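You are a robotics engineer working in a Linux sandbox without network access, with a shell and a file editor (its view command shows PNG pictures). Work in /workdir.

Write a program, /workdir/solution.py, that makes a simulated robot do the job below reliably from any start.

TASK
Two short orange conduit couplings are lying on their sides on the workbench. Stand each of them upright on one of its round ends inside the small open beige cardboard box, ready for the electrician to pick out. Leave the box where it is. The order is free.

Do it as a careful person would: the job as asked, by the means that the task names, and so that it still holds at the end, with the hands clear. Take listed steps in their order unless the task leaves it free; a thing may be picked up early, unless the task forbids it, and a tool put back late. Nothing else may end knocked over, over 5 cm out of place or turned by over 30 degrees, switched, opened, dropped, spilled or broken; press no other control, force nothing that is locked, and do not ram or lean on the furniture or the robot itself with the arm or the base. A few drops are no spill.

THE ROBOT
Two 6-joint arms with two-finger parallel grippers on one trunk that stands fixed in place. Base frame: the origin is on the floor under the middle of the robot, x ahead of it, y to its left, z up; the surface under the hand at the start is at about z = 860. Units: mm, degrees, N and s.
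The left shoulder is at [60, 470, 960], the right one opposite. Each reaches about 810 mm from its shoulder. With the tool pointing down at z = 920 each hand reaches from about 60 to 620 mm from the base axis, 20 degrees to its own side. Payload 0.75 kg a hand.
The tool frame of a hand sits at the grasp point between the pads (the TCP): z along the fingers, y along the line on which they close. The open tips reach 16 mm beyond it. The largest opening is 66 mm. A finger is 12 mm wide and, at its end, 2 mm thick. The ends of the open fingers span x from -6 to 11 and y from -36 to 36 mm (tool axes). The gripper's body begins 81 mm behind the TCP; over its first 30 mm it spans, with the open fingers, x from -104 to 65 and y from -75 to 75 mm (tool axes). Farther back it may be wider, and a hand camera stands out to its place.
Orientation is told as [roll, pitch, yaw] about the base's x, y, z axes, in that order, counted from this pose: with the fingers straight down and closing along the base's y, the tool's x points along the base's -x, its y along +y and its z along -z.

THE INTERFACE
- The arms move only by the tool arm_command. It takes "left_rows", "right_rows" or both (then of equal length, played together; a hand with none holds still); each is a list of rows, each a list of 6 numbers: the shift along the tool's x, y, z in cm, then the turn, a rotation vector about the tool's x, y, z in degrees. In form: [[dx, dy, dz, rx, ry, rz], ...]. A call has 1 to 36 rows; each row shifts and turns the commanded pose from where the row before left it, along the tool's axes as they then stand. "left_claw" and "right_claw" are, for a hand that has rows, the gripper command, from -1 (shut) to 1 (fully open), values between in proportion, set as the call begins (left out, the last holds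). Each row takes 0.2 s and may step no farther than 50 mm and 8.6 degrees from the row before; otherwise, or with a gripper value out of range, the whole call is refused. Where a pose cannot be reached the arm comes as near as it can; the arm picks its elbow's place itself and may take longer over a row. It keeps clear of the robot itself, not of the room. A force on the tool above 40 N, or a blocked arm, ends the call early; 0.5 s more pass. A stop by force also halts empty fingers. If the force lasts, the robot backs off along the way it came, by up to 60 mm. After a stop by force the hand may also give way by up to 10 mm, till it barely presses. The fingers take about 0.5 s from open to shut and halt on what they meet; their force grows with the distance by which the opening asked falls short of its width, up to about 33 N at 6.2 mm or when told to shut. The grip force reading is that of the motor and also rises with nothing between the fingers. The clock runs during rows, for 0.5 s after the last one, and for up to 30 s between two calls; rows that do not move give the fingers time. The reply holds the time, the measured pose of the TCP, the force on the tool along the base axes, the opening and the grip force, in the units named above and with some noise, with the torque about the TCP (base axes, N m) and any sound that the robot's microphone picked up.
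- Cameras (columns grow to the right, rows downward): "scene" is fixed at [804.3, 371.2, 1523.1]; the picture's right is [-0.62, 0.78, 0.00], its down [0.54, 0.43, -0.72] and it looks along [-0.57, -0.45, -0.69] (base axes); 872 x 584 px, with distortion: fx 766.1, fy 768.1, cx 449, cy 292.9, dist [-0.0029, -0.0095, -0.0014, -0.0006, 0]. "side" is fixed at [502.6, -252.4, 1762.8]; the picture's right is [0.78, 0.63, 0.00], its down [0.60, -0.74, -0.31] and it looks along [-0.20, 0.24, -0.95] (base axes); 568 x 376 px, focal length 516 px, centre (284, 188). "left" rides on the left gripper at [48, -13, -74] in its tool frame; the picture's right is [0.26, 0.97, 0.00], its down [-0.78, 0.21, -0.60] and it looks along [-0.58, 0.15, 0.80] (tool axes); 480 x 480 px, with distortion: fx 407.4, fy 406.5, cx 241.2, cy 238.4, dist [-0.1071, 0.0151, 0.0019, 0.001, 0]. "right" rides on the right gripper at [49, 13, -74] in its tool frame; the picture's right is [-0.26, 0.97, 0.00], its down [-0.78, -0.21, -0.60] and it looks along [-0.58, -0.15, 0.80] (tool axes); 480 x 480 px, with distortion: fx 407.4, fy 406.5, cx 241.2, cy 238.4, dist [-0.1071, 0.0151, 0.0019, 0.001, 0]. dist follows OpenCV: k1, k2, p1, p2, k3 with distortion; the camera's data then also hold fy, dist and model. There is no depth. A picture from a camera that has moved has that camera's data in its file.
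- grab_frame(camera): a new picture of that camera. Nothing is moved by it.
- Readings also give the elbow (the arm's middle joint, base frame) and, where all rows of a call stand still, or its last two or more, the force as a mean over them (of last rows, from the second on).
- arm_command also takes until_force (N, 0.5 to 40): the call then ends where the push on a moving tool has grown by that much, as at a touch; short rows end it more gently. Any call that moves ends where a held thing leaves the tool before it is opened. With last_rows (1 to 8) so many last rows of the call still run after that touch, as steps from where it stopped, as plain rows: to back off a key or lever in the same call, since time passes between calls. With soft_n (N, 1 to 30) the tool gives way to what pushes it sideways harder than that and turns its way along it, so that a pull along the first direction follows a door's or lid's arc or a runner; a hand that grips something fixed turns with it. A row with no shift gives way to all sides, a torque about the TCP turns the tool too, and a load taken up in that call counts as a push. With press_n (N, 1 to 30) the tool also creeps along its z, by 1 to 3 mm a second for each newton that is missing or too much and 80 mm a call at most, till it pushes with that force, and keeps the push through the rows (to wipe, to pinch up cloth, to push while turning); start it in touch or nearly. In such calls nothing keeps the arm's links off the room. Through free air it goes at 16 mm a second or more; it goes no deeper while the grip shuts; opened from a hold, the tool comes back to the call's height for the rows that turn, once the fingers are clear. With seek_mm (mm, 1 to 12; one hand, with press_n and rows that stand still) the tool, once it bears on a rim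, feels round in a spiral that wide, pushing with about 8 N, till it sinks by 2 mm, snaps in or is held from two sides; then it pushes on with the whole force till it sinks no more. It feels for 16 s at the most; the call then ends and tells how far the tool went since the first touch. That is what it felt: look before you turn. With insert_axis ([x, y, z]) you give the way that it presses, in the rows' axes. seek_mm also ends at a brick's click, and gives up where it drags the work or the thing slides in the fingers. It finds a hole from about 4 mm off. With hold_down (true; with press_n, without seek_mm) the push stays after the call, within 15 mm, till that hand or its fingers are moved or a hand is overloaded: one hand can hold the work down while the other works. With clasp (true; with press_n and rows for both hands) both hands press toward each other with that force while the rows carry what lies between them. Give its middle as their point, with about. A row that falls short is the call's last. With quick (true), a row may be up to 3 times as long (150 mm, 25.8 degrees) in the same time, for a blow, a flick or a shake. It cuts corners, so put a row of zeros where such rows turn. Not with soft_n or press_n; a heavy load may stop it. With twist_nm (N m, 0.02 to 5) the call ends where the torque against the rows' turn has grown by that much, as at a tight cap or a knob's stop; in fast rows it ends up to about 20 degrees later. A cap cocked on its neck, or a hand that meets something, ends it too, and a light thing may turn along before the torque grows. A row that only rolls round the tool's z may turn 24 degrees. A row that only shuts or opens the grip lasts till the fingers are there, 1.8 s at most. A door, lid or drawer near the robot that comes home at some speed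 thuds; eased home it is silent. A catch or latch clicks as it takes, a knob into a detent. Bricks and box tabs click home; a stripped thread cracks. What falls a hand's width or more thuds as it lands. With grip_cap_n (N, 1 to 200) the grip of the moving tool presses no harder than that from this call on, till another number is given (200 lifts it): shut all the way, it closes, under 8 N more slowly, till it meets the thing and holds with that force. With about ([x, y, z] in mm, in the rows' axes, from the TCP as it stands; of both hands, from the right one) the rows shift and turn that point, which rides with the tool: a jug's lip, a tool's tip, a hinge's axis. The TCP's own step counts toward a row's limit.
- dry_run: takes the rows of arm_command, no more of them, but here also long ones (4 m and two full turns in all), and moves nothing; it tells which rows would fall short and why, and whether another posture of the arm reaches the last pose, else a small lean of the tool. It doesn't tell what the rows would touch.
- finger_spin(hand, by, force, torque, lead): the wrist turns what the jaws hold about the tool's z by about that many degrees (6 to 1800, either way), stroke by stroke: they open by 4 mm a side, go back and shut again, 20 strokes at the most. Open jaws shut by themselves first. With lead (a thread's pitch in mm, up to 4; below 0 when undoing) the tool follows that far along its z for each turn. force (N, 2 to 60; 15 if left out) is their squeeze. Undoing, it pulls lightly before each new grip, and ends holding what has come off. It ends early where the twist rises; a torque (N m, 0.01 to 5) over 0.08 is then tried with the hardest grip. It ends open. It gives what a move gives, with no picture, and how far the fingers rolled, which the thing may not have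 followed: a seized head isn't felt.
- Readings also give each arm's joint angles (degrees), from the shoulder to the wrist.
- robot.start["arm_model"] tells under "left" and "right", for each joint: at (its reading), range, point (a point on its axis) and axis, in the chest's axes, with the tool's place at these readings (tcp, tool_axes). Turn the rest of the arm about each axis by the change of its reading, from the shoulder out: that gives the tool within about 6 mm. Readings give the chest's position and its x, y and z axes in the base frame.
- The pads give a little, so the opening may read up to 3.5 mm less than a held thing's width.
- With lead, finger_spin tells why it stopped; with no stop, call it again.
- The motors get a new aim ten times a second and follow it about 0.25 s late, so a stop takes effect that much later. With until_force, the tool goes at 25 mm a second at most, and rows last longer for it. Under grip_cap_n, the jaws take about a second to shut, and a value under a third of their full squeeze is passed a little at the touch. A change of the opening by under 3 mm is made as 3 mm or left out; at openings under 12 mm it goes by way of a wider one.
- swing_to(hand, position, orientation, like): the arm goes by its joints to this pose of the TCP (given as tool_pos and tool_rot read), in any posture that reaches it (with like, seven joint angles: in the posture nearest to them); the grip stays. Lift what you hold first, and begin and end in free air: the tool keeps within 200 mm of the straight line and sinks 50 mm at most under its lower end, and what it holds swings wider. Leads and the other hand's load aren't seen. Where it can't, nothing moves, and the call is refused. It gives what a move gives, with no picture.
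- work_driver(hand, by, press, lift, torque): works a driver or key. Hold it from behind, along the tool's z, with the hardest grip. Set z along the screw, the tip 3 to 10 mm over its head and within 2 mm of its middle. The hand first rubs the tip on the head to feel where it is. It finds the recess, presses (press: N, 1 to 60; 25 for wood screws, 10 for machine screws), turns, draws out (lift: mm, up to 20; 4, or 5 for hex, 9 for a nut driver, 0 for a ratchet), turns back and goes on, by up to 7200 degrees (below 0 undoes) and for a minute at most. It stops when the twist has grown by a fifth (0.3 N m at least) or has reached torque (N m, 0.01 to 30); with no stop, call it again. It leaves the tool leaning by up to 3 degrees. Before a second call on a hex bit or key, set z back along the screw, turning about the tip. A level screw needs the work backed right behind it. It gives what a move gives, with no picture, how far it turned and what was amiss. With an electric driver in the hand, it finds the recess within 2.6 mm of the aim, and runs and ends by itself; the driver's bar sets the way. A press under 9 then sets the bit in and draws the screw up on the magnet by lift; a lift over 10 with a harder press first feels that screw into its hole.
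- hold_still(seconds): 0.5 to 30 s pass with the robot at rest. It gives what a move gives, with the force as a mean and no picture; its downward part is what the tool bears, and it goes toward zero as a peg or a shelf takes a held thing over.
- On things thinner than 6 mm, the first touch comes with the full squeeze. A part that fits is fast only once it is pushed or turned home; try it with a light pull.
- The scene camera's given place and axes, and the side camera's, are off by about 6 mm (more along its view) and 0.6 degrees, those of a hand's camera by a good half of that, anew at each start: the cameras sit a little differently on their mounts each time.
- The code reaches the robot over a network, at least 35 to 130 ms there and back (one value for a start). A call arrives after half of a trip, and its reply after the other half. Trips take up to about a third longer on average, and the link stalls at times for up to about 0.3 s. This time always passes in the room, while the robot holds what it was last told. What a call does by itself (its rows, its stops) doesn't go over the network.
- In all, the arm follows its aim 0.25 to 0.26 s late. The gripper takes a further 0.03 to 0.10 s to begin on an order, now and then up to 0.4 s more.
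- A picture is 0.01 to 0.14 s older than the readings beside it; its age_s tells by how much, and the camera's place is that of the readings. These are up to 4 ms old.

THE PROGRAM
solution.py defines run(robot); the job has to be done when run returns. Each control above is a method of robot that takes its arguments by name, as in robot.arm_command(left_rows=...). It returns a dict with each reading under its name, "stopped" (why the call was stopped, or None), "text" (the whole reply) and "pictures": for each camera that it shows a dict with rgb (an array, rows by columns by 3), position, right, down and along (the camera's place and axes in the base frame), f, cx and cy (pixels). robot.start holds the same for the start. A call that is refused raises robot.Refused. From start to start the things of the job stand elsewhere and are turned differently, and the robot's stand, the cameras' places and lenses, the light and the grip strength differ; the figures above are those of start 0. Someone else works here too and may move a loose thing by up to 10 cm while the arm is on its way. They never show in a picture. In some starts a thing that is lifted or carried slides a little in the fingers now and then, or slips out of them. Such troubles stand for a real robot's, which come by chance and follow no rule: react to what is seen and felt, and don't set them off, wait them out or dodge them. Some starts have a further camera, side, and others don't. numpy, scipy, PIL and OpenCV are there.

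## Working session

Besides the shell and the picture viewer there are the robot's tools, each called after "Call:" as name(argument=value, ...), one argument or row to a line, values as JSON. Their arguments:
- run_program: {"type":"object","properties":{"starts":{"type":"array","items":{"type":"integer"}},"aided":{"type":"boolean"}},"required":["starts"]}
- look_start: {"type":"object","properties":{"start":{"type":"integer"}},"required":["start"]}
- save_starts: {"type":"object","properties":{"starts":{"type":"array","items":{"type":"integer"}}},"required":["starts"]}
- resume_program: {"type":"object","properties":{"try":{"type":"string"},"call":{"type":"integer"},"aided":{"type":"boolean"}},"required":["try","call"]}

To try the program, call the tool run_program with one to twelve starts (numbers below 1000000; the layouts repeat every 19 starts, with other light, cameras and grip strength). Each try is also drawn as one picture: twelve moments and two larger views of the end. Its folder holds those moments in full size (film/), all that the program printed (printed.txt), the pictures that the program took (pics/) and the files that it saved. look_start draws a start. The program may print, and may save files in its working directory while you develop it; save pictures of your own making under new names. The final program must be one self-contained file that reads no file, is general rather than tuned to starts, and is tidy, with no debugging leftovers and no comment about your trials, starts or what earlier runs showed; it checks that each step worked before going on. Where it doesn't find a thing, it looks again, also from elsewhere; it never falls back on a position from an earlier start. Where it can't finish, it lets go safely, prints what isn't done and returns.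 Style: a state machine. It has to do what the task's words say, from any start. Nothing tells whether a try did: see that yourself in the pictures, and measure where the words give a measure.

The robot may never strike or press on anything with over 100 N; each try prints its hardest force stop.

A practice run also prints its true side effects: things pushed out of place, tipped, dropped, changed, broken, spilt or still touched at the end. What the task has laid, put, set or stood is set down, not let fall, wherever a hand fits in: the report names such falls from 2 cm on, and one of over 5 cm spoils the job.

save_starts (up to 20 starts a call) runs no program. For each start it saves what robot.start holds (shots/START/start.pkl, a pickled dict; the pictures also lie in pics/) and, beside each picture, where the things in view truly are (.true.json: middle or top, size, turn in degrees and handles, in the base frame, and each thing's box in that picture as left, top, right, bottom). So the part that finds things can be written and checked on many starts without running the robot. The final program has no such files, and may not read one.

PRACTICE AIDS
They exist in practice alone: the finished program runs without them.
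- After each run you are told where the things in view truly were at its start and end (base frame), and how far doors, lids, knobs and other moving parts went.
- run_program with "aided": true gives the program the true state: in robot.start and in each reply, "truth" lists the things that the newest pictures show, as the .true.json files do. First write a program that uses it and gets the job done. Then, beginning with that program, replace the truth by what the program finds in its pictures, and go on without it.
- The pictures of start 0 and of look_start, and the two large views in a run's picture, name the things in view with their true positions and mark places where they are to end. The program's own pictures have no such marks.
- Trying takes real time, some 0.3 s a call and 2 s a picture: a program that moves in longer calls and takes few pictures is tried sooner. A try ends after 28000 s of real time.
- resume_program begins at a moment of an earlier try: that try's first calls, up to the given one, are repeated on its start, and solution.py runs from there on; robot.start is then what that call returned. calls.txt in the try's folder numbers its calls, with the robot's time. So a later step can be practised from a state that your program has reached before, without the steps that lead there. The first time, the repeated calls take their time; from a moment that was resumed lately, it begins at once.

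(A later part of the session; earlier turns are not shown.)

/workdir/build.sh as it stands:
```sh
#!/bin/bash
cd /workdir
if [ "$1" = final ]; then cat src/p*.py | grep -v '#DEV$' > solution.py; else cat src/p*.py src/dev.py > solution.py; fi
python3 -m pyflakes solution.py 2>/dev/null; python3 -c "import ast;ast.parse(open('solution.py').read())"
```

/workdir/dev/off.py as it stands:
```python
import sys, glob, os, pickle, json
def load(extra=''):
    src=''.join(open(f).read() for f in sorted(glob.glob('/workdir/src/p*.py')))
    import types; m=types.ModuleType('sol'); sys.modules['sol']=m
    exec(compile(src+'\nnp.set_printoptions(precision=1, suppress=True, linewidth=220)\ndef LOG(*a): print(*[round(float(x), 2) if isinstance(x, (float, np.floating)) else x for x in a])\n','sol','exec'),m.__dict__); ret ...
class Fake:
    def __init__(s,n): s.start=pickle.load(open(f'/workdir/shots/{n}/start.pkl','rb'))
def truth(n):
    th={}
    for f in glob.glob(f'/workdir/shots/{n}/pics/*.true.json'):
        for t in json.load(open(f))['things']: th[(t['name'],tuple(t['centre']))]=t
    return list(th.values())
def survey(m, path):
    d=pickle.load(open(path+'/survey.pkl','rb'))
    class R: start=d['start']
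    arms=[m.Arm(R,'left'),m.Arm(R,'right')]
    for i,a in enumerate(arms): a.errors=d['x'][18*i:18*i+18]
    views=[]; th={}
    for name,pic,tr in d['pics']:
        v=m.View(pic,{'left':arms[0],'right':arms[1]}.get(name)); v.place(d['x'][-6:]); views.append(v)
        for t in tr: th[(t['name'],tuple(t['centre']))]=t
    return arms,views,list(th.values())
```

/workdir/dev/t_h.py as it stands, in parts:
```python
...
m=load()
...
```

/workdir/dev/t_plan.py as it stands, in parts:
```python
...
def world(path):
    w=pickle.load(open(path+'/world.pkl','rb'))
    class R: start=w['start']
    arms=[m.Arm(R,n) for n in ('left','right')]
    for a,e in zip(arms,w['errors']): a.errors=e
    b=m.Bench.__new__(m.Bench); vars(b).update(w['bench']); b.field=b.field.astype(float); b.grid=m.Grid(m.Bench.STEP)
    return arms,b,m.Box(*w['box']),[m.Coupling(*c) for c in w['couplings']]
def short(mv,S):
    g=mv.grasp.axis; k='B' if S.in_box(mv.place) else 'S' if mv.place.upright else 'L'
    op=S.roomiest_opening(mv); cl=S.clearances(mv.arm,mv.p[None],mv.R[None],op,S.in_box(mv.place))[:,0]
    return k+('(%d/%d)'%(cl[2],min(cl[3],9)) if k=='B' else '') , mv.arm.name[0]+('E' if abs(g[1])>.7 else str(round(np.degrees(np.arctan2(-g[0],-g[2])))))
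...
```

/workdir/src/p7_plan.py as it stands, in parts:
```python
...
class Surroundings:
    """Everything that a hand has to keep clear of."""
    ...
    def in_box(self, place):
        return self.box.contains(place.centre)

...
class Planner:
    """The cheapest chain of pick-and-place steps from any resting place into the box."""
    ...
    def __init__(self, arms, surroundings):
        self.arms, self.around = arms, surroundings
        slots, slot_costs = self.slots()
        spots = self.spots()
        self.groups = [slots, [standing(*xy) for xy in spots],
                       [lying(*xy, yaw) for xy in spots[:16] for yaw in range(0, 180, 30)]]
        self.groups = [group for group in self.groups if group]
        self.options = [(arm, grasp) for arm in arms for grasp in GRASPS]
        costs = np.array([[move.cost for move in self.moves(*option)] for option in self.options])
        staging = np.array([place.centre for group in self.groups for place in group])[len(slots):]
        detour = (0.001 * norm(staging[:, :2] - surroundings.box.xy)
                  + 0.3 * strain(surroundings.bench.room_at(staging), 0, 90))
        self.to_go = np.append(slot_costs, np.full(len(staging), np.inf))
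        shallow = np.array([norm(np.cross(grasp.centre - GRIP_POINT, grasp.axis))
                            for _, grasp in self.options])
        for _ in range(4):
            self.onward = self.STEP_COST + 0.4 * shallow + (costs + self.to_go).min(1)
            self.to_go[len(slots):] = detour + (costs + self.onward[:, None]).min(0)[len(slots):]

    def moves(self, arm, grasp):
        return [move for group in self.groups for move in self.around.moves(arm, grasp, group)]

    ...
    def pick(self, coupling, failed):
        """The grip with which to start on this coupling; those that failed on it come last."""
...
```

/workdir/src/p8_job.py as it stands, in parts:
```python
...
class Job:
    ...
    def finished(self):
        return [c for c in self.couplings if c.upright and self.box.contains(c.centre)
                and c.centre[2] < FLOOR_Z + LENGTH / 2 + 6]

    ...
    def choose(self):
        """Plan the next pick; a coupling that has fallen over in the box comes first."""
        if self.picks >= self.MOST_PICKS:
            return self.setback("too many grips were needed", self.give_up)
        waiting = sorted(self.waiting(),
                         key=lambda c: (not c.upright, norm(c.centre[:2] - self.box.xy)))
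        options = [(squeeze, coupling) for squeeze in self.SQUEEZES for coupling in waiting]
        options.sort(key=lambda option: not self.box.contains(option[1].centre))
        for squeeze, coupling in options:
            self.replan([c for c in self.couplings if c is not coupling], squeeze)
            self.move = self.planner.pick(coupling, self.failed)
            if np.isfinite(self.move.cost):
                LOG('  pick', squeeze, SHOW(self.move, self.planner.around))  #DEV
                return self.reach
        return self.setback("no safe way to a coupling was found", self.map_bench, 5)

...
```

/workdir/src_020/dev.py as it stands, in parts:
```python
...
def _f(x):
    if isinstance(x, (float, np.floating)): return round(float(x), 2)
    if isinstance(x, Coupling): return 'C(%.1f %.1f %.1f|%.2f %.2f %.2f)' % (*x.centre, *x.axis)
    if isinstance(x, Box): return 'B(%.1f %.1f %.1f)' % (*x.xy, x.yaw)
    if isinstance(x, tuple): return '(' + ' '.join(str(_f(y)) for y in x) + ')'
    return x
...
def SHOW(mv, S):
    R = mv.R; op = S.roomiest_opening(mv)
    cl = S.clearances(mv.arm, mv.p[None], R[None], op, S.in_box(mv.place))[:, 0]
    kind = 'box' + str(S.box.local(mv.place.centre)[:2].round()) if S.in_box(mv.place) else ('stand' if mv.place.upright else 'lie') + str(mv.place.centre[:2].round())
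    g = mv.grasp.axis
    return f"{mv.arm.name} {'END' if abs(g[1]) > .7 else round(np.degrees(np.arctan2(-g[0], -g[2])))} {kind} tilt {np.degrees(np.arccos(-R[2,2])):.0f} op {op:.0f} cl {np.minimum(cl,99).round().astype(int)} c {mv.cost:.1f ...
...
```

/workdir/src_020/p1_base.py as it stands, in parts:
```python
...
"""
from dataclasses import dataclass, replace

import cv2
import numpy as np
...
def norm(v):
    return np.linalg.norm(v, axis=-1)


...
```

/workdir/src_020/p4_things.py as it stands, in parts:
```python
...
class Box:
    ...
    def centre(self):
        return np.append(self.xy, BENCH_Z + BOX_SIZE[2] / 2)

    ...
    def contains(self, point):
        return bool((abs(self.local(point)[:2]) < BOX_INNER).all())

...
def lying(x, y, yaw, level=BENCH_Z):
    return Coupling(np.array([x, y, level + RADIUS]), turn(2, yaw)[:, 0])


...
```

```bash
cd /workdir && grep -n "STATE\|SETBACK\|  pick\|  place\|observe\|  box\|gripped\|blocked\|STOP" runs/020_start4157/log.txt | cut -c1-170 | sed -n '30,110p'
```

```text
78:[184#87] SETBACK a coupling could not be gripped
79:[184#87] STATE locate c[423, -62, 873] y-76.0 t0 s[381, 158, 885] y108.0 t0 c[366, 178, 877] y-162.0 t148
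80:[190#93]     box (B(385.6 157.3 108.1) 0.79)
88:[190#93]   observe 3 B(385.6 157.3 108.1) C(426.0 -62.1 873.0|-0.23 0.97 0.00) C(370.7 178.9 877.0|0.95 0.30 0.00) 2
89:[198#97]     box (B(385.4 157.3 108.0) 0.8)
97:[198#97]   observe 5 B(385.4 157.3 108.0) C(370.7 178.9 877.0|0.95 0.30 0.00) C(426.0 -62.1 873.0|-0.23 0.97 0.00) 2
98:[198#97] STATE choose c[423, -62, 873] y-76.0 t0 s[381, 158, 885] y108.0 t0 c[366, 178, 877] y-162.0 t148
99:[198#97]   pick 12.0 left END box[25.  7.] tilt 10 op 51 cl [  9  82 -15  99] c 5.2 q [ 40.  16. 104.   8.  54. -34.]
100:[198#97] STATE reach c[423, -62, 873] y-76.0 t0 s[381, 158, 885] y108.0 t0 c[366, 178, 877] y-162.0 t148
101:[217#100]     box (B(385.2 158.6 107.6) 0.75)
104:[219#101] STATE take c[423, -62, 873] y-76.0 t0 s[381, 158, 885] y108.0 t0 c[366, 178, 877] y-162.0 t148
112:[226#108] STOP left stopped in row 4 (left hand): the force on the tool passed its limit at 48 N (the readings are from after the stop); the commanded pose is now the
113:[227#109]    blocked 7.0 [ 0.8 -1.2 33.5]
114:[228#110] SETBACK a coupling could not be gripped
115:[228#110] STATE locate c[423, -62, 873] y-76.0 t0 s[382, 156, 885] y108.0 t0 c[366, 177, 877] y-162.0 t148
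116:[237#116]     box (B(384.4 156.8 107.7) 0.7)
124:[237#116]   observe 3 B(384.4 156.8 107.7) C(425.9 -62.7 873.0|-0.23 0.97 0.00) C(371.4 176.9 877.0|0.95 0.30 0.00) 2
125:[246#122]     box (B(386.1 155.9 107.9) 0.79)
133:[246#122]   observe 6 B(386.1 155.9 107.9) C(371.3 177.5 877.0|0.95 0.31 0.00) C(425.9 -62.7 873.0|-0.23 0.97 0.00) 2
134:[246#122] STATE choose c[423, -62, 873] y-76.0 t0 s[382, 156, 885] y108.0 t0 c[366, 177, 877] y-162.0 t148
135:[246#122]   pick 12.0 left END box[25.  7.] tilt 10 op 51 cl [  9  82 -15  99] c 6.7 q [ 44.  26.  88.  -3.  78. 156.]
136:[246#122] STATE reach c[423, -62, 873] y-76.0 t0 s[382, 156, 885] y108.0 t0 c[366, 177, 877] y-162.0 t148
137:[271#126]     box (B(386.5 156.1 108.2) 0.79)
140:[273#127] STATE take c[423, -62, 873] y-76.0 t0 s[382, 156, 885] y108.0 t0 c[366, 177, 877] y-162.0 t148
145:[277#131] STOP left stopped in row 4 (left hand): the force on the tool passed its limit at 49 N (the readings are from after the stop); the commanded pose is now the
146:[278#132]    blocked 7.0 [ 1.  -0.2 32.8]
147:[279#133] SETBACK a coupling could not be gripped
148:[279#133] STATE locate c[423, -62, 873] y-76.0 t0 s[382, 155, 885] y108.0 t0 c[367, 177, 877] y-162.0 t148
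149:[286#139]     box (B(387.2 155.2 107.8) 0.8)
157:[286#139]   observe 3 B(387.2 155.2 107.8) C(426.0 -62.2 873.0|-0.23 0.97 0.00) C(372.0 177.1 877.0|0.95 0.30 0.00) 2
158:[294#143]     box (B(387.0 155.2 107.8) 0.8)
166:[294#143]   observe 5 B(387.0 155.2 107.8) C(372.0 177.1 877.0|0.95 0.30 0.00) C(426.1 -62.1 873.0|-0.23 0.97 0.00) 2
167:[294#143] STATE choose c[423, -62, 873] y-76.0 t0 s[382, 155, 885] y108.0 t0 c[367, 177, 877] y-162.0 t148
168:[294#143]   pick 12.0 left END box[25.  8.] tilt 10 op 51 cl [  9  82 -15  99] c 6.7 q [ 40.  16. 104.   8.  54. -34.]
169:[294#143] STATE reach c[423, -62, 873] y-76.0 t0 s[382, 155, 885] y108.0 t0 c[367, 177, 877] y-162.0 t148
170:[312#146]     box (B(386.6 155.9 108.2) 0.75)
173:[314#147] STATE take c[423, -62, 873] y-76.0 t0 s[382, 155, 885] y108.0 t0 c[367, 177, 877] y-162.0 t148
181:[322#154]   gripped 47.5 C(3.0 -0.5 9.0|0.00 1.00 -0.00)
182:[324#155] STATE carry c[423, -62, 873] y-76.0 t0 s[382, 166, 947] y105.0 t0 c[366, 189, 939] y-166.0 t148
185:[324#156]   place left END lie[396.  40.] tilt 20 op 65 cl [ 3 72 24 54] c 1.9 q [ 47.  35.  75.  17.  58. 132.]
186:[330#157] STATE aim c[423, -62, 873] y-76.0 t0 s[382, 41, 932] y-91.0 t32 c[391, 15, 939] y-1.0 t179
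189:[330#159]     box (B(395.9 159.1 105.2) 0.04) (B(709.1 111.0 10.0) 0.21)
190:[342#167]     box (B(386.8 158.4 108.7) 0.06) (B(708.7 110.9 9.3) 0.14)
193:[342#167]   observe 6 None 0
194:[347#170]     box (B(386.8 158.4 108.8) 0.06) (B(708.5 110.8 9.4) 0.14)
197:[347#170]   observe 7 None 0
198:[352#173]     box (B(387.3 157.7 109.4) 0.06) (B(367.5 -46.0 97.1) 0.19)
201:[352#173]   observe 8 None 0
202:[356#176]     box (B(386.5 159.3 110.7) 0.07) (B(708.8 111.0 9.2) 0.15)
205:[356#176]   observe 9 None 0
206:[362#179]     box (B(386.5 158.6 109.2) 0.06) (B(507.9 73.4 111.3) 0.12)
209:[362#179]   observe 10 None 0
210:[369#182]     box (B(386.9 159.4 110.9) 0.06) (B(708.4 110.8 9.6) 0.15)
213:[369#182]   observe 11 None 0
214:[374#185]     box (B(386.5 158.6 108.9) 0.06) (B(622.2 127.1 80.9) 0.12)
217:[374#185]   observe 12 None 0
218:[374#186]     box (B(386.6 158.3 109.7) 0.06) (B(621.9 128.5 83.2) 0.12)
221:[374#186]   observe 12 None 0
222:[383#189]     box (B(387.0 158.8 111.2) 0.08) (B(626.0 125.4 73.2) 0.16)
225:[383#189]   observe 13 None 0
226:[391#194] SETBACK not everything could be found
227:[391#194] STATE put_back c[423, -62, 873] y-76.0 t0 s[644, 257, 984] y-53.0 t63 c[663, 252, 1005] y59.0 t148
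228:[399#195] STATE set_down c[423, -62, 873] y-76.0 t0 s[379, 174, 934] y107.0 t4 c[362, 197, 928] y-163.0 t152
235:[405#201]    blocked 7.0 [ 1.8 -2.1  7.6]
236:[407#202] SETBACK a coupling could not be set down
237:[407#202] STATE carry c[423, -62, 873] y-76.0 t0 s[380, 176, 932] y107.0 t1 c[363, 197, 925] y-164.0 t153
240:[407#203]   place left END lie[504. 160.] tilt 20 op 65 cl [ 3 72 24 99] c 1.9 q [  38.   34.   78.  -14.   56. -132.]
241:[411#204] STATE aim c[423, -62, 873] y-76.0 t0 s[497, 151, 930] y-1.0 t30 c[523, 160, 937] y90.0 t177
244:[411#206]     box (B(388.9 151.1 111.3) 0.06) (B(701.2 107.1 78.9) 0.21)
245:[411#206] STATE set_down c[423, -62, 873] y-76.0 t0 s[498, 151, 930] y-1.0 t30 c[523, 161, 937] y90.0 t177
258:[427#218] SETBACK a coupling could not be set down
259:[427#218] STATE carry c[423, -62, 873] y-76.0 t0 s[499, 152, 930] y1.0 t3 c[521, 162, 928] y91.0 t176
262:[427#219]   place left END lie[504. 160.] tilt 20 op 65 cl [ 3 72 24 99] c 1.9 q [  38.   33.   78.  -14.   56. -132.]
263:[428#220] STATE aim c[423, -62, 873] y-76.0 t0 s[497, 149, 940] y1.0 t3 c[518, 159, 937] y91.0 t176
266:[428#222]     box (B(394.8 147.2 105.8) 0.03) (B(701.4 107.1 79.2) 0.21)
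267:[428#222] SETBACK a coupling slid in the fingers
268:[428#222] STATE carry c[423, -62, 873] y-76.0 t0 s[496, 149, 941] y1.0 t3 c[518, 159, 938] y91.0 t176
271:[428#223]   place left END lie[504. 160.] tilt 10 op 65 cl [ 8 80 23 99] c 1.8 q [34. 37. 69.  0. 67.  7.]
272:[435#224] STATE aim c[423, -62, 873] y-76.0 t0 s[520, 162, 949] y150.0 t29 c[500, 162, 936] y-121.0 t154
275:[435#226]     box (B(395.1 157.4 104.3) 0.09) (B(519.2 151.7 45.6) 0.36)
276:[444#232]     box (B(396.4 156.9 104.4) 0.07) (B(517.5 153.6 45.1) 0.26)
```

```bash
cd /workdir && cat > dev/t_inbox2.py <<'E'
import sys; sys.path.insert(0,'/workdir/dev')
from t_plan import *
cases={'020_start4118':((450,-20),13,(425,-18),-168),'020_start4157':((364,179),-161,(380,158),109),'020_start913':((442,41),149,(436,14),60),'020_start954':((361,49),93,(353,48),-62)}
cases['020_start4118']=((450,-20),-77,(425,-18),-168)
for name,(cxy,cy,bxy,by) in cases.items():
    arms,b,box,cs=world('runs/'+name); print(name,m._f(box),[m._f(c) for c in cs]); box=m.Box(np.array(bxy,float),by)
    c=m.lying(*cxy,cy,864); others=[k for k in cs if m.norm(k.centre[:2]-box.xy)>60][:1]
    for sq in (0,5,12):
        P=m.Planner(arms,m.Surroundings(b,box,others,sq)); mv=P.pick(c,[])
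        print('  ',sq,m.SHOW(mv,P.around),mv.grasp.centre,mv.R[2].round(2)*100) if np.isfinite(mv.cost) else print('  inf')
E
python3 dev/t_inbox2.py
```

```text
Traceback (most recent call last):
  File "/workdir/dev/t_inbox2.py", line 6, in <module>
    arms,b,box,cs=world('runs/'+name); print(name,m._f(box),[m._f(c) for c in cs]); box=m.Box(np.array(bxy,float),by)
                                                  ^^^^
AttributeError: module 'sol' has no attribute '_f'
```

```bash
cd /workdir && cat dev/t_h.py
```

```text
import sys, pickle, glob, numpy as np, cv2
sys.path.insert(0,'/workdir/dev')
from off import *; from mont import mont
m=load()
def open_run(path):
    w=pickle.load(open(path+'/world.pkl','rb')); meta=pickle.load(open(path+'/meta.pkl','rb'))
    class R: start=w['start']
    arms={n:m.Arm(R,n) for n in ('left','right')}
    for a,e in zip(arms.values(),w['errors']): a.errors=e
    files=[f for f in sorted(glob.glob(path+'/pics/*.png')) if not f.split('/')[-1].startswith('000')]
    assert len(files)==len(meta),(len(files),len(meta))
    def view(n):
        i=[k for k,x in enumerate(meta) if x['n']==n][0]; x=meta[i]
        pic=dict(x['pic'],rgb=cv2.imread(files[i])[...,::-1].copy())
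        a=arms.get(x['camera'])
        if a: a.width=x['width']
        v=m.View(pic,a); v.place(w['scene']); v.truth=x['truth']; v.file=files[i]
        return v
    return arms,view,meta,w
if __name__=='__main__':
    arms,view,meta,w=open_run(sys.argv[1])
    ims=[]
    for n in map(int,sys.argv[2:]):
        v=view(n); im=v.rgb[...,::-1].copy()
        c,_=cv2.findContours(v.orange.astype(np.uint8),cv2.RETR_LIST,cv2.CHAIN_APPROX_NONE)
        cv2.drawContours(im,c,-1,(255,255,0),1); cv2.putText(im,str(n),(5,20),0,.6,(0,255,0),2)
        ims.append(im)
    mont(ims,'/workdir/pics/m.png',480,3)
```

```bash
cd /workdir && cat dev/off.py; cat > dev/t_inbox2.py <<'E'
import sys; sys.path.insert(0,'/workdir/dev')
from t_plan import *
cases={'020_start4118':((450,-20),-77,(425,-18),-168),'020_start4157':((364,179),-161,(380,158),109),'020_start913':((442,41),149,(436,14),60),'020_start954':((361,49),93,(353,48),-62)}
for name,(cxy,cy,bxy,by) in cases.items():
    arms,b,box,cs=world('runs/'+name); print(name,box,cs); box=m.Box(np.array(bxy,float),by)
    c=m.lying(*cxy,cy,864); others=[k for k in cs if m.norm(k.centre[:2]-box.xy)>60][:1]
    for sq in (0,5,12):
        P=m.Planner(arms,m.Surroundings(b,box,others,sq)); mv=P.pick(c,[])
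        print('  ',sq,round(mv.cost,1),short(mv,P.around),mv.grasp.centre,mv.R[2].round(2)*100) if np.isfinite(mv.cost) else print('  inf')
E
python3 dev/t_inbox2.py
```

```text
import sys, glob, os, pickle, json
def load(extra=''):
    src=''.join(open(f).read() for f in sorted(glob.glob('/workdir/src/p*.py')))
    import types; m=types.ModuleType('sol'); sys.modules['sol']=m
    exec(compile(src+'\nnp.set_printoptions(precision=1, suppress=True, linewidth=220)\ndef LOG(*a): print(*[round(float(x), 2) if isinstance(x, (float, np.floating)) else x for x in a])\n','sol','exec'),m.__dict__); return m
class Fake:
    def __init__(s,n): s.start=pickle.load(open(f'/workdir/shots/{n}/start.pkl','rb'))
def truth(n):
    th={}
    for f in glob.glob(f'/workdir/shots/{n}/pics/*.true.json'):
        for t in json.load(open(f))['things']: th[(t['name'],tuple(t['centre']))]=t
    return list(th.values())
def survey(m, path):
    d=pickle.load(open(path+'/survey.pkl','rb'))
    class R: start=d['start']
    arms=[m.Arm(R,'left'),m.Arm(R,'right')]
    for i,a in enumerate(arms): a.errors=d['x'][18*i:18*i+18]
    views=[]; th={}
    for name,pic,tr in d['pics']:
        v=m.View(pic,{'left':arms[0],'right':arms[1]}.get(name)); v.place(d['x'][-6:]); views.append(v)
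        for t in tr: th[(t['name'],tuple(t['centre']))]=t
    return arms,views,list(th.values())
020_start4118 Box(xy=array([427.4, -20.2]), yaw=np.float64(12.35961648195334), evidence=0.0) [Coupling(centre=array([421.2, -29.7, 886.5]), axis=array([0., 0., 1.])), Coupling(centre=array([453.1, -22. , 877. ]), axis=array([-0.2,  1. ,  0. ]))]
   0 8.1 ('B(0/9)', 'r-90') [ 3.  0. 16.] [  0. -50. -87.]
   5 6.0 ('B(-3/9)', 'r90') [7.5 0.  9. ] [  0. -50. -87.]
   12 5.1 ('B(-3/9)', 'r90') [7.5 0.  9. ] [  0. -50. -87.]
020_start4157 Box(xy=array([389.1, 157.3]), yaw=np.float64(103.36750576022334), evidence=0.0) [Coupling(centre=array([380.4, 145.5, 886.5]), axis=array([0., 0., 1.])), Coupling(centre=array([374.7, 180.7, 877. ]), axis=array([1. , 0.2, 0. ]))]
   0 8.4 ('B(-1/9)', 'l-90') [ 3.  0. 16.] [  0.  50. -87.]
   5 7.8 ('B(-1/9)', 'l-90') [ 3.  0. 16.] [  0.  50. -87.]
   12 5.6 ('B(-4/9)', 'l90') [7.5 0.  9. ] [  0.  50. -87.]
020_start913 Box(xy=array([438.1,  17.1]), yaw=np.float64(60.13358295763382), evidence=0.0) [Coupling(centre=array([434.9,  10.3, 886.5]), axis=array([0., 0., 1.])), Coupling(centre=array([443.9,  43.6, 877. ]), axis=array([-0.9,  0.5,  0. ]))]
   0 8.8 ('B(-2/9)', 'r-90') [-8.  0. 16.] [  0. -50. -87.]
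   5 8.0 ('B(-2/9)', 'r-90') [-8.  0. 16.] [  0. -50. -87.]
   12 6.0 ('B(-5/9)', 'r90') [7.5 0.  9. ] [  0.  50. -87.]
020_start954 Box(xy=array([347.8,  48.5]), yaw=np.float64(117.5811436490818), evidence=0.0) [Coupling(centre=array([462.4,   7.7, 873. ]), axis=array([0.7, 0.8, 0. ])), Coupling(centre=array([572.6,  43.7, 873. ]), axis=array([-0.4,  0.9,  0. ]))]
  inf
   5 8.6 ('B(-3/9)', 'l-90') [ 3.  0. 16.] [  0. -17. -98.]
   12 7.6 ('B(-3/9)', 'l-90') [ 3.  0. 16.] [  0. -17. -98.]
```

```bash
cd /workdir && sed -i "s/^MODE = .*/MODE = 'drop box'/" src/dev.py && ./build.sh
```

```text
(no output)
```

Call:
run_program(
  starts=[4118,4157,913,954],
  aided=true,
)

```text
start 4118: the program ran to its end; ended at 342 s after 192 calls; force stops 0; side effects: none; picture: runs/021_start4118/film.png
truly, at the start (base frame, mm): conduit coupling middle [383.0, -112.0, 873.0], turned -37.0 degrees; small open box middle [425.0, -18.0, 885.0], turned -168.0 degrees; conduit coupling middle [516.0, 157.0, 873.0], turned -153.0 degrees; cordless drill direction switch middle [620.0, -25.0, 896.0], turned to 0.0 degrees (shut 0.0, open 40.0); battery charger middle [500.0, -340.0, 889.0], turned -180.0 degrees; cordless drill middle [627.0, -124.0, 891.0], turned 0.0 degrees; battery pack middle [624.0, -235.0, 891.0], turned 0.0 degrees; cordless drill trigger middle [658.0, -120.0, 891.0], slid to -0.0 (shut 0.0, open 7.0)
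truly, at the end (base frame, mm): conduit coupling middle [416.0, -5.0, 886.0], turned 59.0 degrees; small open box middle [426.0, -18.0, 885.0], turned -169.0 degrees; conduit coupling middle [437.0, -31.0, 886.0], turned -22.0 degrees; battery charger plug middle [425.0, -538.0, 1020.0], turned -180.0 degrees; battery charger cord middle [448.0, -492.0, 894.0]; battery charger middle [500.0, -340.0, 889.0], turned -180.0 degrees
truly, parts that move: cordless drill direction switch turns from 0 (shut) to 40 (open) degrees: 0 at the start, 0 to 0 on the way, 0 at the end; cordless drill trigger slides from 0 (shut) to 7 (open) mm: -0 at the start, -0 to -0 on the way, -0 at the end; cordless drill chuck turns from 0 (shut) to 360 (open) degrees: 0 at the start, 0 to 0 on the way, 0 at the end; pack one charge check button slides from 0 (shut) to 4 (open) mm: -0 at the start, -0 to -0 on the way, -0 at the end; brad nailer trigger slides from 0 (shut) to 7 (open) mm: -0 at the start, -0 to -0 on the way, -0 at the end; impact driver direction switch turns from 0 (shut) to 40 (open) degrees: 0 at the start, 0 to 0 on the way, 0 at the end
Both couplings stand upright in the box.

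start 4157: the program ran to its end; ended at 428 s after 245 calls; force stops 0; side effects: none; picture: runs/021_start4157/film.png
truly, at the start (base frame, mm): conduit coupling middle [423.0, -62.0, 873.0], turned -76.0 degrees; small open box middle [380.0, 158.0, 885.0], turned 108.0 degrees; conduit coupling middle [584.0, 182.0, 873.0], turned 133.0 degrees; cordless drill direction switch middle [570.0, -25.0, 896.0], turned to 0.0 degrees (shut 0.0, open 40.0); cordless drill middle [577.0, -124.0, 891.0], turned 0.0 degrees; cordless drill trigger middle [608.0, -120.0, 891.0], slid to -0.0 (shut 0.0, open 7.0); battery charger middle [450.0, -340.0, 889.0], turned -180.0 degrees; battery pack middle [574.0, -235.0, 891.0], turned 0.0 degrees; glue block middle [690.0, 100.0, 875.0], turned 0.0 degrees; cordless drill chuck middle [665.0, -70.0, 891.0], turned to 0.0 degrees (shut 0.0, open 360.0); pack one charge check button middle [629.0, -236.0, 879.0], slid to -0.0 (shut 0.0, open 4.0)
truly, at the end (base frame, mm): conduit coupling middle [383.0, 149.0, 886.0], turned -89.0 degrees; small open box middle [375.0, 170.0, 885.0], turned 112.0 degrees; conduit coupling middle [377.0, 185.0, 886.0], turned -13.0 degrees; battery charger plug middle [375.0, -538.0, 1020.0], turned -180.0 degrees; battery charger cord middle [398.0, -492.0, 894.0]; battery charger middle [450.0, -340.0, 889.0], turned -180.0 degrees; battery pack middle [574.0, -235.0, 891.0], turned 0.0 degrees
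truly, parts that move: cordless drill direction switch turns from 0 (shut) to 40 (open) degrees: 0 at the start, 0 to 0 on the way, 0 at the end; cordless drill trigger slides from 0 (shut) to 7 (open) mm: -0 at the start, -0 to -0 on the way, -0 at the end; cordless drill chuck turns from 0 (shut) to 360 (open) degrees: 0 at the start, 0 to 0 on the way, 0 at the end; pack one charge check button slides from 0 (shut) to 4 (open) mm: -0 at the start, -0 to -0 on the way, -0 at the end; impact driver direction switch turns from 0 (shut) to 40 (open) degrees: 0 at the start, 0 to 0 on the way, 0 at the end; brad nailer trigger slides from 0 (shut) to 7 (open) mm: -0 at the start, -0 to -0 on the way, -0 at the end; nailer safety nose slides from 0 (shut) to 6 (open) mm: -0 at the start, -0 to -0 on the way, -0 at the end
solution.py:1721: RuntimeWarning: invalid value encountered in arccos
  return f"{mv.arm.name} {'END' if abs(g[1]) > .7 else round(np.degrees(np.arctan2(-g[0], -g[2])))} {kind} tilt {np.degrees(np.arccos(-R[2,2])):.0f} op {op:.0f} cl {np.minimum(cl,99).round().astype(int)} c {mv.cost:.1f} q {mv.arm.solve(mv.p, R).round()}"
Both couplings stand upright in the box.

start 913: the program ran to its end; ended at 455 s after 252 calls; force stops 0; side effects: none; picture: runs/021_start913/film.png
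truly, at the start (base frame, mm): conduit coupling middle [470.0, -98.0, 873.0], turned 105.0 degrees; small open box middle [436.0, 14.0, 885.0], turned 60.0 degrees; conduit coupling middle [628.0, 116.0, 873.0], turned 150.0 degrees; battery charger middle [500.0, -340.0, 889.0], turned -180.0 degrees; cordless drill direction switch middle [620.0, -25.0, 896.0], turned to 0.0 degrees (shut 0.0, open 40.0); cordless drill middle [627.0, -124.0, 891.0], turned 0.0 degrees
truly, at the end (base frame, mm): conduit coupling middle [455.0, 16.0, 886.0], turned 174.0 degrees; small open box middle [436.0, 12.0, 885.0], turned 59.0 degrees; conduit coupling middle [420.0, 12.0, 886.0], turned -76.0 degrees; battery charger plug middle [425.0, -538.0, 1020.0], turned -180.0 degrees; battery charger cord middle [448.0, -492.0, 894.0]; battery charger middle [500.0, -340.0, 889.0], turned -180.0 degrees
truly, parts that move: cordless drill direction switch turns from 0 (shut) to 40 (open) degrees: 0 at the start, 0 to 0 on the way, 0 at the end; cordless drill chuck turns from 0 (shut) to 360 (open) degrees: 0 at the start, 0 to 0 on the way, 0 at the end; cordless drill trigger slides from 0 (shut) to 7 (open) mm: -0 at the start, -0 to -0 on the way, -0 at the end; impact driver direction switch turns from 0 (shut) to 40 (open) degrees: 0 at the start, 0 to 0 on the way, 0 at the end; brad nailer trigger slides from 0 (shut) to 7 (open) mm: -0 at the start, -0 to -0 on the way, -0 at the end; impact driver chuck turns from 0 (shut) to 360 (open) degrees: 0 at the start, 0 to 0 on the way, 0 at the end
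Both couplings stand upright in the box.

start 954: the program ran to its end; ended at 379 s after 219 calls; force stops 0; side effects: none; picture: runs/021_start954/film.png
truly, at the start (base frame, mm): conduit coupling middle [468.0, 7.0, 873.0], turned -130.0 degrees; small open box middle [353.0, 48.0, 885.0], turned -62.0 degrees; conduit coupling middle [578.0, 43.0, 873.0], turned -65.0 degrees; cordless drill direction switch middle [520.0, -75.0, 896.0], turned to 0.0 degrees (shut 0.0, open 40.0); cordless drill middle [527.0, -174.0, 891.0], turned 0.0 degrees; cordless drill trigger middle [558.0, -170.0, 891.0], slid to -0.0 (shut 0.0, open 7.0); battery pack middle [524.0, -285.0, 891.0], turned 0.0 degrees; battery charger middle [400.0, -390.0, 889.0], turned -180.0 degrees; cordless drill chuck middle [615.0, -120.0, 891.0], turned to 0.0 degrees (shut 0.0, open 360.0); glue block middle [670.0, 147.0, 875.0], turned 0.0 degrees; pack one charge check button middle [579.0, -286.0, 879.0], slid to -0.0 (shut 0.0, open 4.0)
truly, at the end (base frame, mm): conduit coupling middle [367.0, 36.0, 886.0], turned 134.0 degrees; small open box middle [354.0, 47.0, 885.0], turned -62.0 degrees; conduit coupling middle [345.0, 66.0, 886.0], turned 3.0 degrees; battery charger plug middle [325.0, -588.0, 1020.0], turned -180.0 degrees; battery charger middle [400.0, -390.0, 889.0], turned -180.0 degrees; battery charger cord middle [348.0, -542.0, 894.0]; battery pack middle [524.0, -285.0, 891.0], turned 0.0 degrees; pack one charge check button middle [579.0, -286.0, 879.0], slid to -0.0 (shut 0.0, open 4.0); cordless drill middle [527.0, -174.0, 891.0], turned 0.0 degrees; cordless drill trigger middle [558.0, -170.0, 891.0], slid to -0.0 (shut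 0.0, open 7.0); brad nailer middle [650.0, -419.0, 891.0], turned 0.0 degrees; battery pack middle [624.0, -515.0, 891.0], turned 0.0 degrees
truly, parts that move: cordless drill direction switch turns from 0 (shut) to 40 (open) degrees: 0 at the start, 0 to 0 on the way, 0 at the end; cordless drill trigger slides from 0 (shut) to 7 (open) mm: -0 at the start, -0 to -0 on the way, -0 at the end; cordless drill chuck turns from 0 (shut) to 360 (open) degrees: 0 at the start, 0 to 0 on the way, 0 at the end; pack one charge check button slides from 0 (shut) to 4 (open) mm: -0 at the start, -0 to -0 on the way, -0 at the end; impact driver direction switch turns from 0 (shut) to 40 (open) degrees: 0 at the start, 0 to 0 on the way, 0 at the end; brad nailer trigger slides from 0 (shut) to 7 (open) mm: -0 at the start, -0 to -0 on the way, -0 at the end; nailer safety nose slides from 0 (shut) to 6 (open) mm: -0 at the start, -0 to -0 on the way, -0 at the end; impact driver trigger slides from 0 (shut) to 7 (open) mm: -0 at the start, -0 to -0 on the way, -0 at the end
Both couplings stand upright in the box.
```

```bash
cd /workdir && for d in runs/021_*; do echo == $d; grep "  pick\|  place\|SETBACK\|gripped\|blocked\|STOP\|INJECT" $d/log.txt | cut -c1-150; done
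```

```text
== runs/021_start4118
[81#39]   pick 0.0 right -36 lie[ 385. -114.] tilt 54 op 46 cl [ 4  9 35 99] c 2.6 q [  27.   47.   68.   49.   94. -126.]
[102#49]   gripped 25.4 C(-6.5 0.5 20.8|-0.59 -0.00 0.81)
[104#51]   place right -37 box[14. 14.] tilt 37 op 33 cl [32 60  1 99] c 1.1 q [ 43.  34.  77.  34.  44. 120.]
[121#56] INJECT drop c[452, -22, 877] y-78.0 t122 s[425, -18, 885] y-168.0 t0 c[516, 157, 873] y-153.0 t0
[123#57] SETBACK a coupling slipped out of the fingers
[138#67]   pick 0.0 right -90 box[26. -8.] tilt 30 op 32 cl [ 8 60 -2 99] c 8.7 q [ 56.  38.  70. -25.  53. -34.]
[157#78]   gripped 25.8 C(4.3 2.1 18.9|-1.00 -0.00 0.00)
[159#80]   place right -90 lie[ 432. -128.] tilt 0 op 46 cl [17 90 33 99] c 2.8 q [ 43.  34.  71.   1.  75. -78.]
[183#96]   pick 0.0 right -36 lie[ 433. -127.] tilt 54 op 46 cl [ 4  9 69 99] c 2.6 q [  21.   40.   80.   56.   79. -121.]
[202#106]   gripped 25.8 C(-6.9 0.7 20.8|-0.59 -0.00 0.81)
[204#108]   place right -36 box[-7. 14.] tilt 36 op 35 cl [32 62  2 99] c 1.1 q [40. 42. 63. 39. 67. 95.]
[231#125]   pick 0.0 left -41 lie[518. 155.] tilt 49 op 46 cl [ 4 19 21 46] c 2.9 q [ 53.  39.  80. -58.  64. 107.]
[256#137]   gripped 25.4 C(-6.3 0.2 19.6|-0.66 -0.00 0.75)
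[258#139]   place left -41 stand[516.  76.] tilt 41 op 46 cl [28 44 30 54] c 1.8 q [  45.   31.   87.  -29.   25. -142.]
[289#159]   pick 0.0 left 26 stand[516.  75.] tilt 26 op 46 cl [28 81 38 74] c 1.7 q [ 40.  37.  69.   3.  49. -10.]
[306#169]   gripped 26.2 C(9.5 0.2 22.2|-0.44 -0.00 -0.90)
[309#171]   place left 23 box[  7. -14.] tilt 23 op 37 cl [30 87  3  7] c 1.0 q [53. 45. 53.  0. 61. -6.]
== runs/021_start4157
[95#47]   pick 0.0 left -36 lie[589. 180.] tilt 54 op 46 cl [ 4 10 52 99] c 2.4 q [  20.   31.   99.   91.   24. -105.]
[118#59]   gripped 25.5 C(-5.5 0.3 21.0|0.59 0.00 -0.81)
[120#61]   place left -35 box[14. -7.] tilt 35 op 34 cl [33 66  1 99] c 0.7 q [ 57.  27.  89. -33.  80. -62.]
[132#65] INJECT drop c[423, -62, 873] y-76.0 t0 s[380, 158, 885] y108.0 t0 c[384, 174, 890] y50.0 t51
[135#66] SETBACK a coupling slipped out of the fingers
[153#78]   pick 5.0 left -90 box[20. -4.] tilt nan op 32 cl [17 99 -4 99] c 8.4 q [ 43.  23.  91.   1.  69. -45.]
[180#89] SETBACK a coupling could not be gripped
[198#103]   pick 0.0 left -90 box[20. -1.] tilt 0 op 32 cl [17 99 -2 99] c 8.0 q [ 42.  22.  92.   1.  68. -28.]
[218#112]   gripped 26.8 C(15.2 0.4 16.9|1.00 -0.00 -0.00)
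[221#114]   place left -90 lie[504. 160.] tilt 0 op 46 cl [18 99 35 99] c 2.6 q [ 33.  40.  61.   1.  82. 125.]
[254#135]   pick 0.0 left -36 lie[522. 128.] tilt 54 op 46 cl [ 4 10 65 99] c 2.3 q [  17.   49.   63.   58.   79. -106.]
[277#145]   gripped 25.5 C(-5.2 1.3 20.3|0.59 0.00 -0.81)
[279#147]   place left -36 box[14. -7.] tilt 36 op 33 cl [32 63  1 99] c 0.9 q [ 56.  26.  91. -33.  81. -58.]
[312#173]   pick 0.0 right -41 lie[426. -63.] tilt 49 op 46 cl [ 4 19 99 99] c 2.5 q [  32.   34.   88.   56.   57. -112.]
[335#185]   gripped 25.5 C(-8.1 0.3 20.0|-0.66 0.00 0.75)
[337#187]   place right -41 stand[420.  64.] tilt 41 op 46 cl [29 46 44 88] c 1.4 q [ 54.  38.  72.  19.  32. 141.]
[362#205]   pick 0.0 left 12 stand[420.  66.] tilt 12 op 46 cl [29 99 29 67] c 1.2 q [48. 33. 72. -1. 66. 13.]
[393#221]   gripped 26.0 C(6.4 0.7 22.9|-0.21 0.00 -0.98)
[395#223]   place left 10 box[-22.   0.] tilt 10 op 36 cl [32 99  2 13] c 0.2 q [ 42.  19.  94.   6.  61. -27.]
== runs/021_start913
[91#42]   pick 0.0 right END lie[474. -95.] tilt 10 op 65 cl [ 5 48 15 99] c 3.8 q [44. 40. 65. -7. 68. 31.]
[116#51]   gripped 44.0 C(0.3 0.4 6.2|-0.00 1.00 -0.01)
[119#53]   place right END lie[408. -80.] tilt 0 op 65 cl [ 2 82 31 99] c 3.1 q [ 49.  39.  67.  -2.  76. -10.]
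[147#73]   pick 0.0 right END lie[419. -63.] tilt 10 op 65 cl [ 5 77 18 99] c 3.8 q [ 48.  36.  72.   0.  64. -10.]
[166#83]   gripped 41.1 C(2.4 0.5 8.4|-0.00 1.00 -0.00)
[168#85]   place right END lie[408. -80.] tilt 10 op 65 cl [ 4 76 38 99] c 2.8 q [ 48.  32.  79.   0.  61. -12.]
[194#103]   pick 0.0 left -36 lie[408. -79.] tilt 54 op 46 cl [ 4 10  7 99] c 2.6 q [ 67.  40.  81. -69.  31.  91.]
[221#114]   gripped 25.9 C(-5.1 0.2 19.7|0.59 0.00 -0.81)
[224#116]   place left -35 box[ 14. -14.] tilt 35 op 32 cl [31 63  1 99] c 1.2 q [  57.   36.   72.  -32.   50. -117.]
[238#120] INJECT drop c[452, 24, 877] y150.0 t57 s[436, 14, 885] y59.0 t0 c[628, 116, 873] y150.0 t0
[240#121] SETBACK a coupling slipped out of the fingers
[254#131]   pick 0.0 right 90 box[17. -9.] tilt 20 op 32 cl [ 4 71 -1 99] c 5.2 q [ 51.  49.  49.   1.  64. -98.]
[282#143]   gripped 25.5 C(7.8 -0.8 9.0|-1.00 0.00 -0.00)
[284#145]   place right 91 lie[408. -80.] tilt 1 op 46 cl [ 5 85  8 99] c 2.9 q [  49.   38.   67.   -1.   76. -100.]
[307#163]   pick 0.0 left -36 lie[408. -78.] tilt 54 op 45 cl [ 4 10  7 99] c 2.7 q [ 68.  40.  81. -69.  32.  92.]
[335#174]   gripped 25.5 C(-6.3 0.2 20.9|0.59 -0.00 -0.81)
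[337#176]   place left -35 box[ 14. -14.] tilt 35 op 33 cl [33 66  1 99] c 1.2 q [  57.   36.   72.  -31.   51. -118.]
[366#195]   pick 0.0 left -46 lie[630. 120.] tilt 44 op 46 cl [ 4 28 70 85] c 2.6 q [32. 41. 73. -4. 22.  7.]
[388#207]   gripped 25.5 C(-5.3 -1.3 16.2|0.72 0.01 -0.70)
[390#209]   place left -46 stand[516. 100.] tilt 46 op 46 cl [24 27 52 68] c 1.6 q [25. 43. 66. 50. 67. 85.]
[414#227]   pick 0.0 left 20 stand[517.  99.] tilt 20 op 46 cl [28 89 33 49] c 1.4 q [39. 37. 67.  2. 57. -3.]
[429#235]   gripped 25.5 C(7.9 -0.3 22.9|-0.34 0.00 -0.94)
[431#237]   place left 19 box[-7. 14.] tilt 19 op 36 cl [32 94  3  6] c 0.5 q [54. 37. 65. -7. 60. 26.]
== runs/021_start954
[82#41]   pick 0.0 right -51 lie[462.   8.] tilt 39 op 46 cl [ 4 11 20 92] c 3.1 q [51. 35. 82. -5. 22.  2.]
[102#49]   gripped 25.6 C(-4.0 -0.1 14.3|-0.78 -0.00 0.63)
[104#51]   place right -50 stand[312. -56.] tilt 50 op 46 cl [17 15 14 99] c 1.7 q [ 76.  47.  63. -45.  96. -57.]
[131#70]   pick 0.0 left 20 stand[312. -57.] tilt 20 op 46 cl [28 89 13 99] c 1.2 q [64. 36. 68. -0. 55.  5.]
[160#82]   gripped 26.2 C(8.1 0.3 22.4|-0.34 -0.00 -0.94)
[162#84]   place left 17 box[-21.   0.] tilt 17 op 36 cl [32 98  2 99] c 0.2 q [55. 28. 80.  3. 54. -6.]
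[171#88] INJECT drop c[349, 41, 877] y112.0 t179 s[353, 48, 885] y-62.0 t0 c[578, 43, 873] y-65.0 t0
[174#89] SETBACK a coupling slipped out of the fingers
[187#99]   pick 0.0 left -90 box[-4.  6.] tilt 10 op 32 cl [19 96 -2 99] c 8.0 q [ 52.  39.  63.  11.  78. -14.]
[205#107]   gripped 24.3 C(13.6 0.1 16.0|1.00 0.00 0.01)
[208#109]   place left -89 lie[444. 100.] tilt 1 op 46 cl [15 96 42 79] c 2.5 q [ 42.  40.  62.   0.  77. 105.]
[234#130]   pick 0.0 left -36 lie[442. 101.] tilt 54 op 46 cl [ 4 10 64 78] c 2.4 q [  24.   44.   73.   56.   78. -113.]
[257#140]   gripped 25.5 C(-5.8 0.4 20.4|0.59 -0.00 -0.81)
[259#142]   place left -35 box[-14.  -7.] tilt 35 op 33 cl [32 64  1 99] c 1.0 q [ 68.  31.  81. -38.  62. -86.]
[284#161]   pick 0.0 left 51 lie[573.  44.] tilt 39 op 46 cl [ 4 26 92 99] c 2.5 q [ 33.  46.  62.  31.  40. 133.]
[310#174]   gripped 25.6 C(10.4 1.5 14.1|-0.78 -0.01 -0.63)
[312#176]   place left 56 stand[444. 100.] tilt 56 op 46 cl [24 27 53 76] c 1.5 q [  25.   44.   69.   57.   81. -111.]
[341#195]   pick 0.0 left 12 stand[445.  98.] tilt 12 op 46 cl [29 99 29 47] c 1.2 q [44. 31. 75.  0. 61.  4.]
[358#203]   gripped 26.0 C(5.6 0.1 23.3|-0.21 -0.00 -0.98)
[360#205]   place left 13 box[21. -0.] tilt 13 op 36 cl [32 99  2 18] c 0.2 q [54. 22. 90.  3. 54. -7.]
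```

```bash
cd /workdir && python3 - <<'E'
import sys; sys.path.insert(0,'dev'); from sub import sub
sub('p7_plan.py',
('''            self.to_go[len(slots):] = detour + (costs + self.onward[:, None]).min(0)[len(slots):]
''','''            self.to_go[len(slots):] = detour + (costs + self.onward[:, None]).min(0)[len(slots):]
        if any(surroundings.in_box(c) and not c.upright for c in surroundings.couplings):
            self.to_go[:len(slots)] = np.inf    # not while the other one lies in the box
'''))
sub('p8_job.py',
('''        """Plan the next pick; a coupling that has fallen over in the box comes first."""
''','''        """Plan the next pick; if a coupling has fallen over in the box, clear the box first."""
'''),
('''        options = [(squeeze, coupling) for squeeze in self.SQUEEZES for coupling in waiting]
        options.sort(key=lambda option: not self.box.contains(option[1].centre))
        for squeeze, coupling in options:
''','''        fallen = [c for c in waiting if self.box.contains(c.centre)]
        candidates = fallen + self.finished() if fallen else waiting
        for squeeze, coupling in product(self.SQUEEZES, candidates):
'''))
sub('p1_base.py',('''from dataclasses import dataclass, replace
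''','''from dataclasses import dataclass, replace
from itertools import product
'''))
E
sed -i "s/^MODE = .*/MODE = 'drop box second'/; s/np.arccos(-R\[2,2\])/np.arccos(min(1,-R[2,2]))/" src/dev.py && ./build.sh; sed -n '/INJECT drop/,/SETBACK a coupling could not/p' runs/021_start4157/log.txt | cut -c1-160 | tail -22
```

```text
[153#78]     seen [ 54   0  90  90  69 100] [12  0  2  7 11  0]
[153#78]     seen [100 100   0   0   0   0] [0 0 0 0 0 0]
[153#78]     mouth C(399.7 185.1 886.5|0.00 0.00 1.00) 2.0 [65  0 43 35 39 19]
[153#78]   fit C(382.0 177.1 877.0|0.01 1.00 0.00) 1.08 C(387.8 175.3 887.5|0.31 0.95 0.08) 0.98
[153#78]     mouth C(438.9 -55.1 882.5|0.00 0.00 1.00) 0.0 [-14  19   0   0   0   0]
[153#78]   fit C(426.4 -62.6 873.0|-0.23 0.97 0.00) 0.14 C(426.4 -62.6 872.8|-0.23 0.97 0.01) 0.13
[153#78]   observe 6 B(384.9 157.2 108.4) C(382.0 177.1 877.0|0.01 1.00 0.00) C(426.4 -62.6 873.0|-0.23 0.97 0.00) 2
[153#78] STATE choose c[423, -62, 873] y-76.0 t0 s[380, 158, 885] y108.0 t0 c[384, 174, 890] y50.0 t51
[153#78]   pick 5.0 left -90 box[20. -4.] tilt nan op 32 cl [17 99 -4 99] c 8.4 q [ 43.  23.  91.   1.  69. -45.]
[153#78] STATE reach c[423, -62, 873] y-76.0 t0 s[380, 158, 885] y108.0 t0 c[384, 174, 890] y50.0 t51
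[169#81]     box (B(384.7 157.4 108.1) 0.86)
[169#81]     gone? [[0.5799999833106995, 0.019999999552965164], [0.4000000059604645, 0.07999999821186066]]
[169#81]     gone? [[0.8299999833106995, 0.0], [0.9900000095367432, 0.0]]
[171#82] STATE take c[423, -62, 873] y-76.0 t0 s[380, 158, 885] y108.0 t0 c[384, 174, 890] y50.0 t51
[171#82]    settle [ 1.  -0.9  0.1] [0.1 0.1 0.2]
[172#83]    settle [-0.6  0.7 -1.2] [0.1 0.2 0.2]
[174#84]    settle [-0.3  0.4  1. ] [-0.1 -0.   0.2]
[175#85]    settle [ 0.3 -0.2 -1.1] [ 0.  -0.1 -0. ]
[176#86]    low [ 0.8 -0.4  4.2]
[177#87]    low [ 0.9 -0.5  4.2]
[178#88]    low [ 0.9 -0.5  4.2]
[180#89] SETBACK a coupling could not be gripped
```

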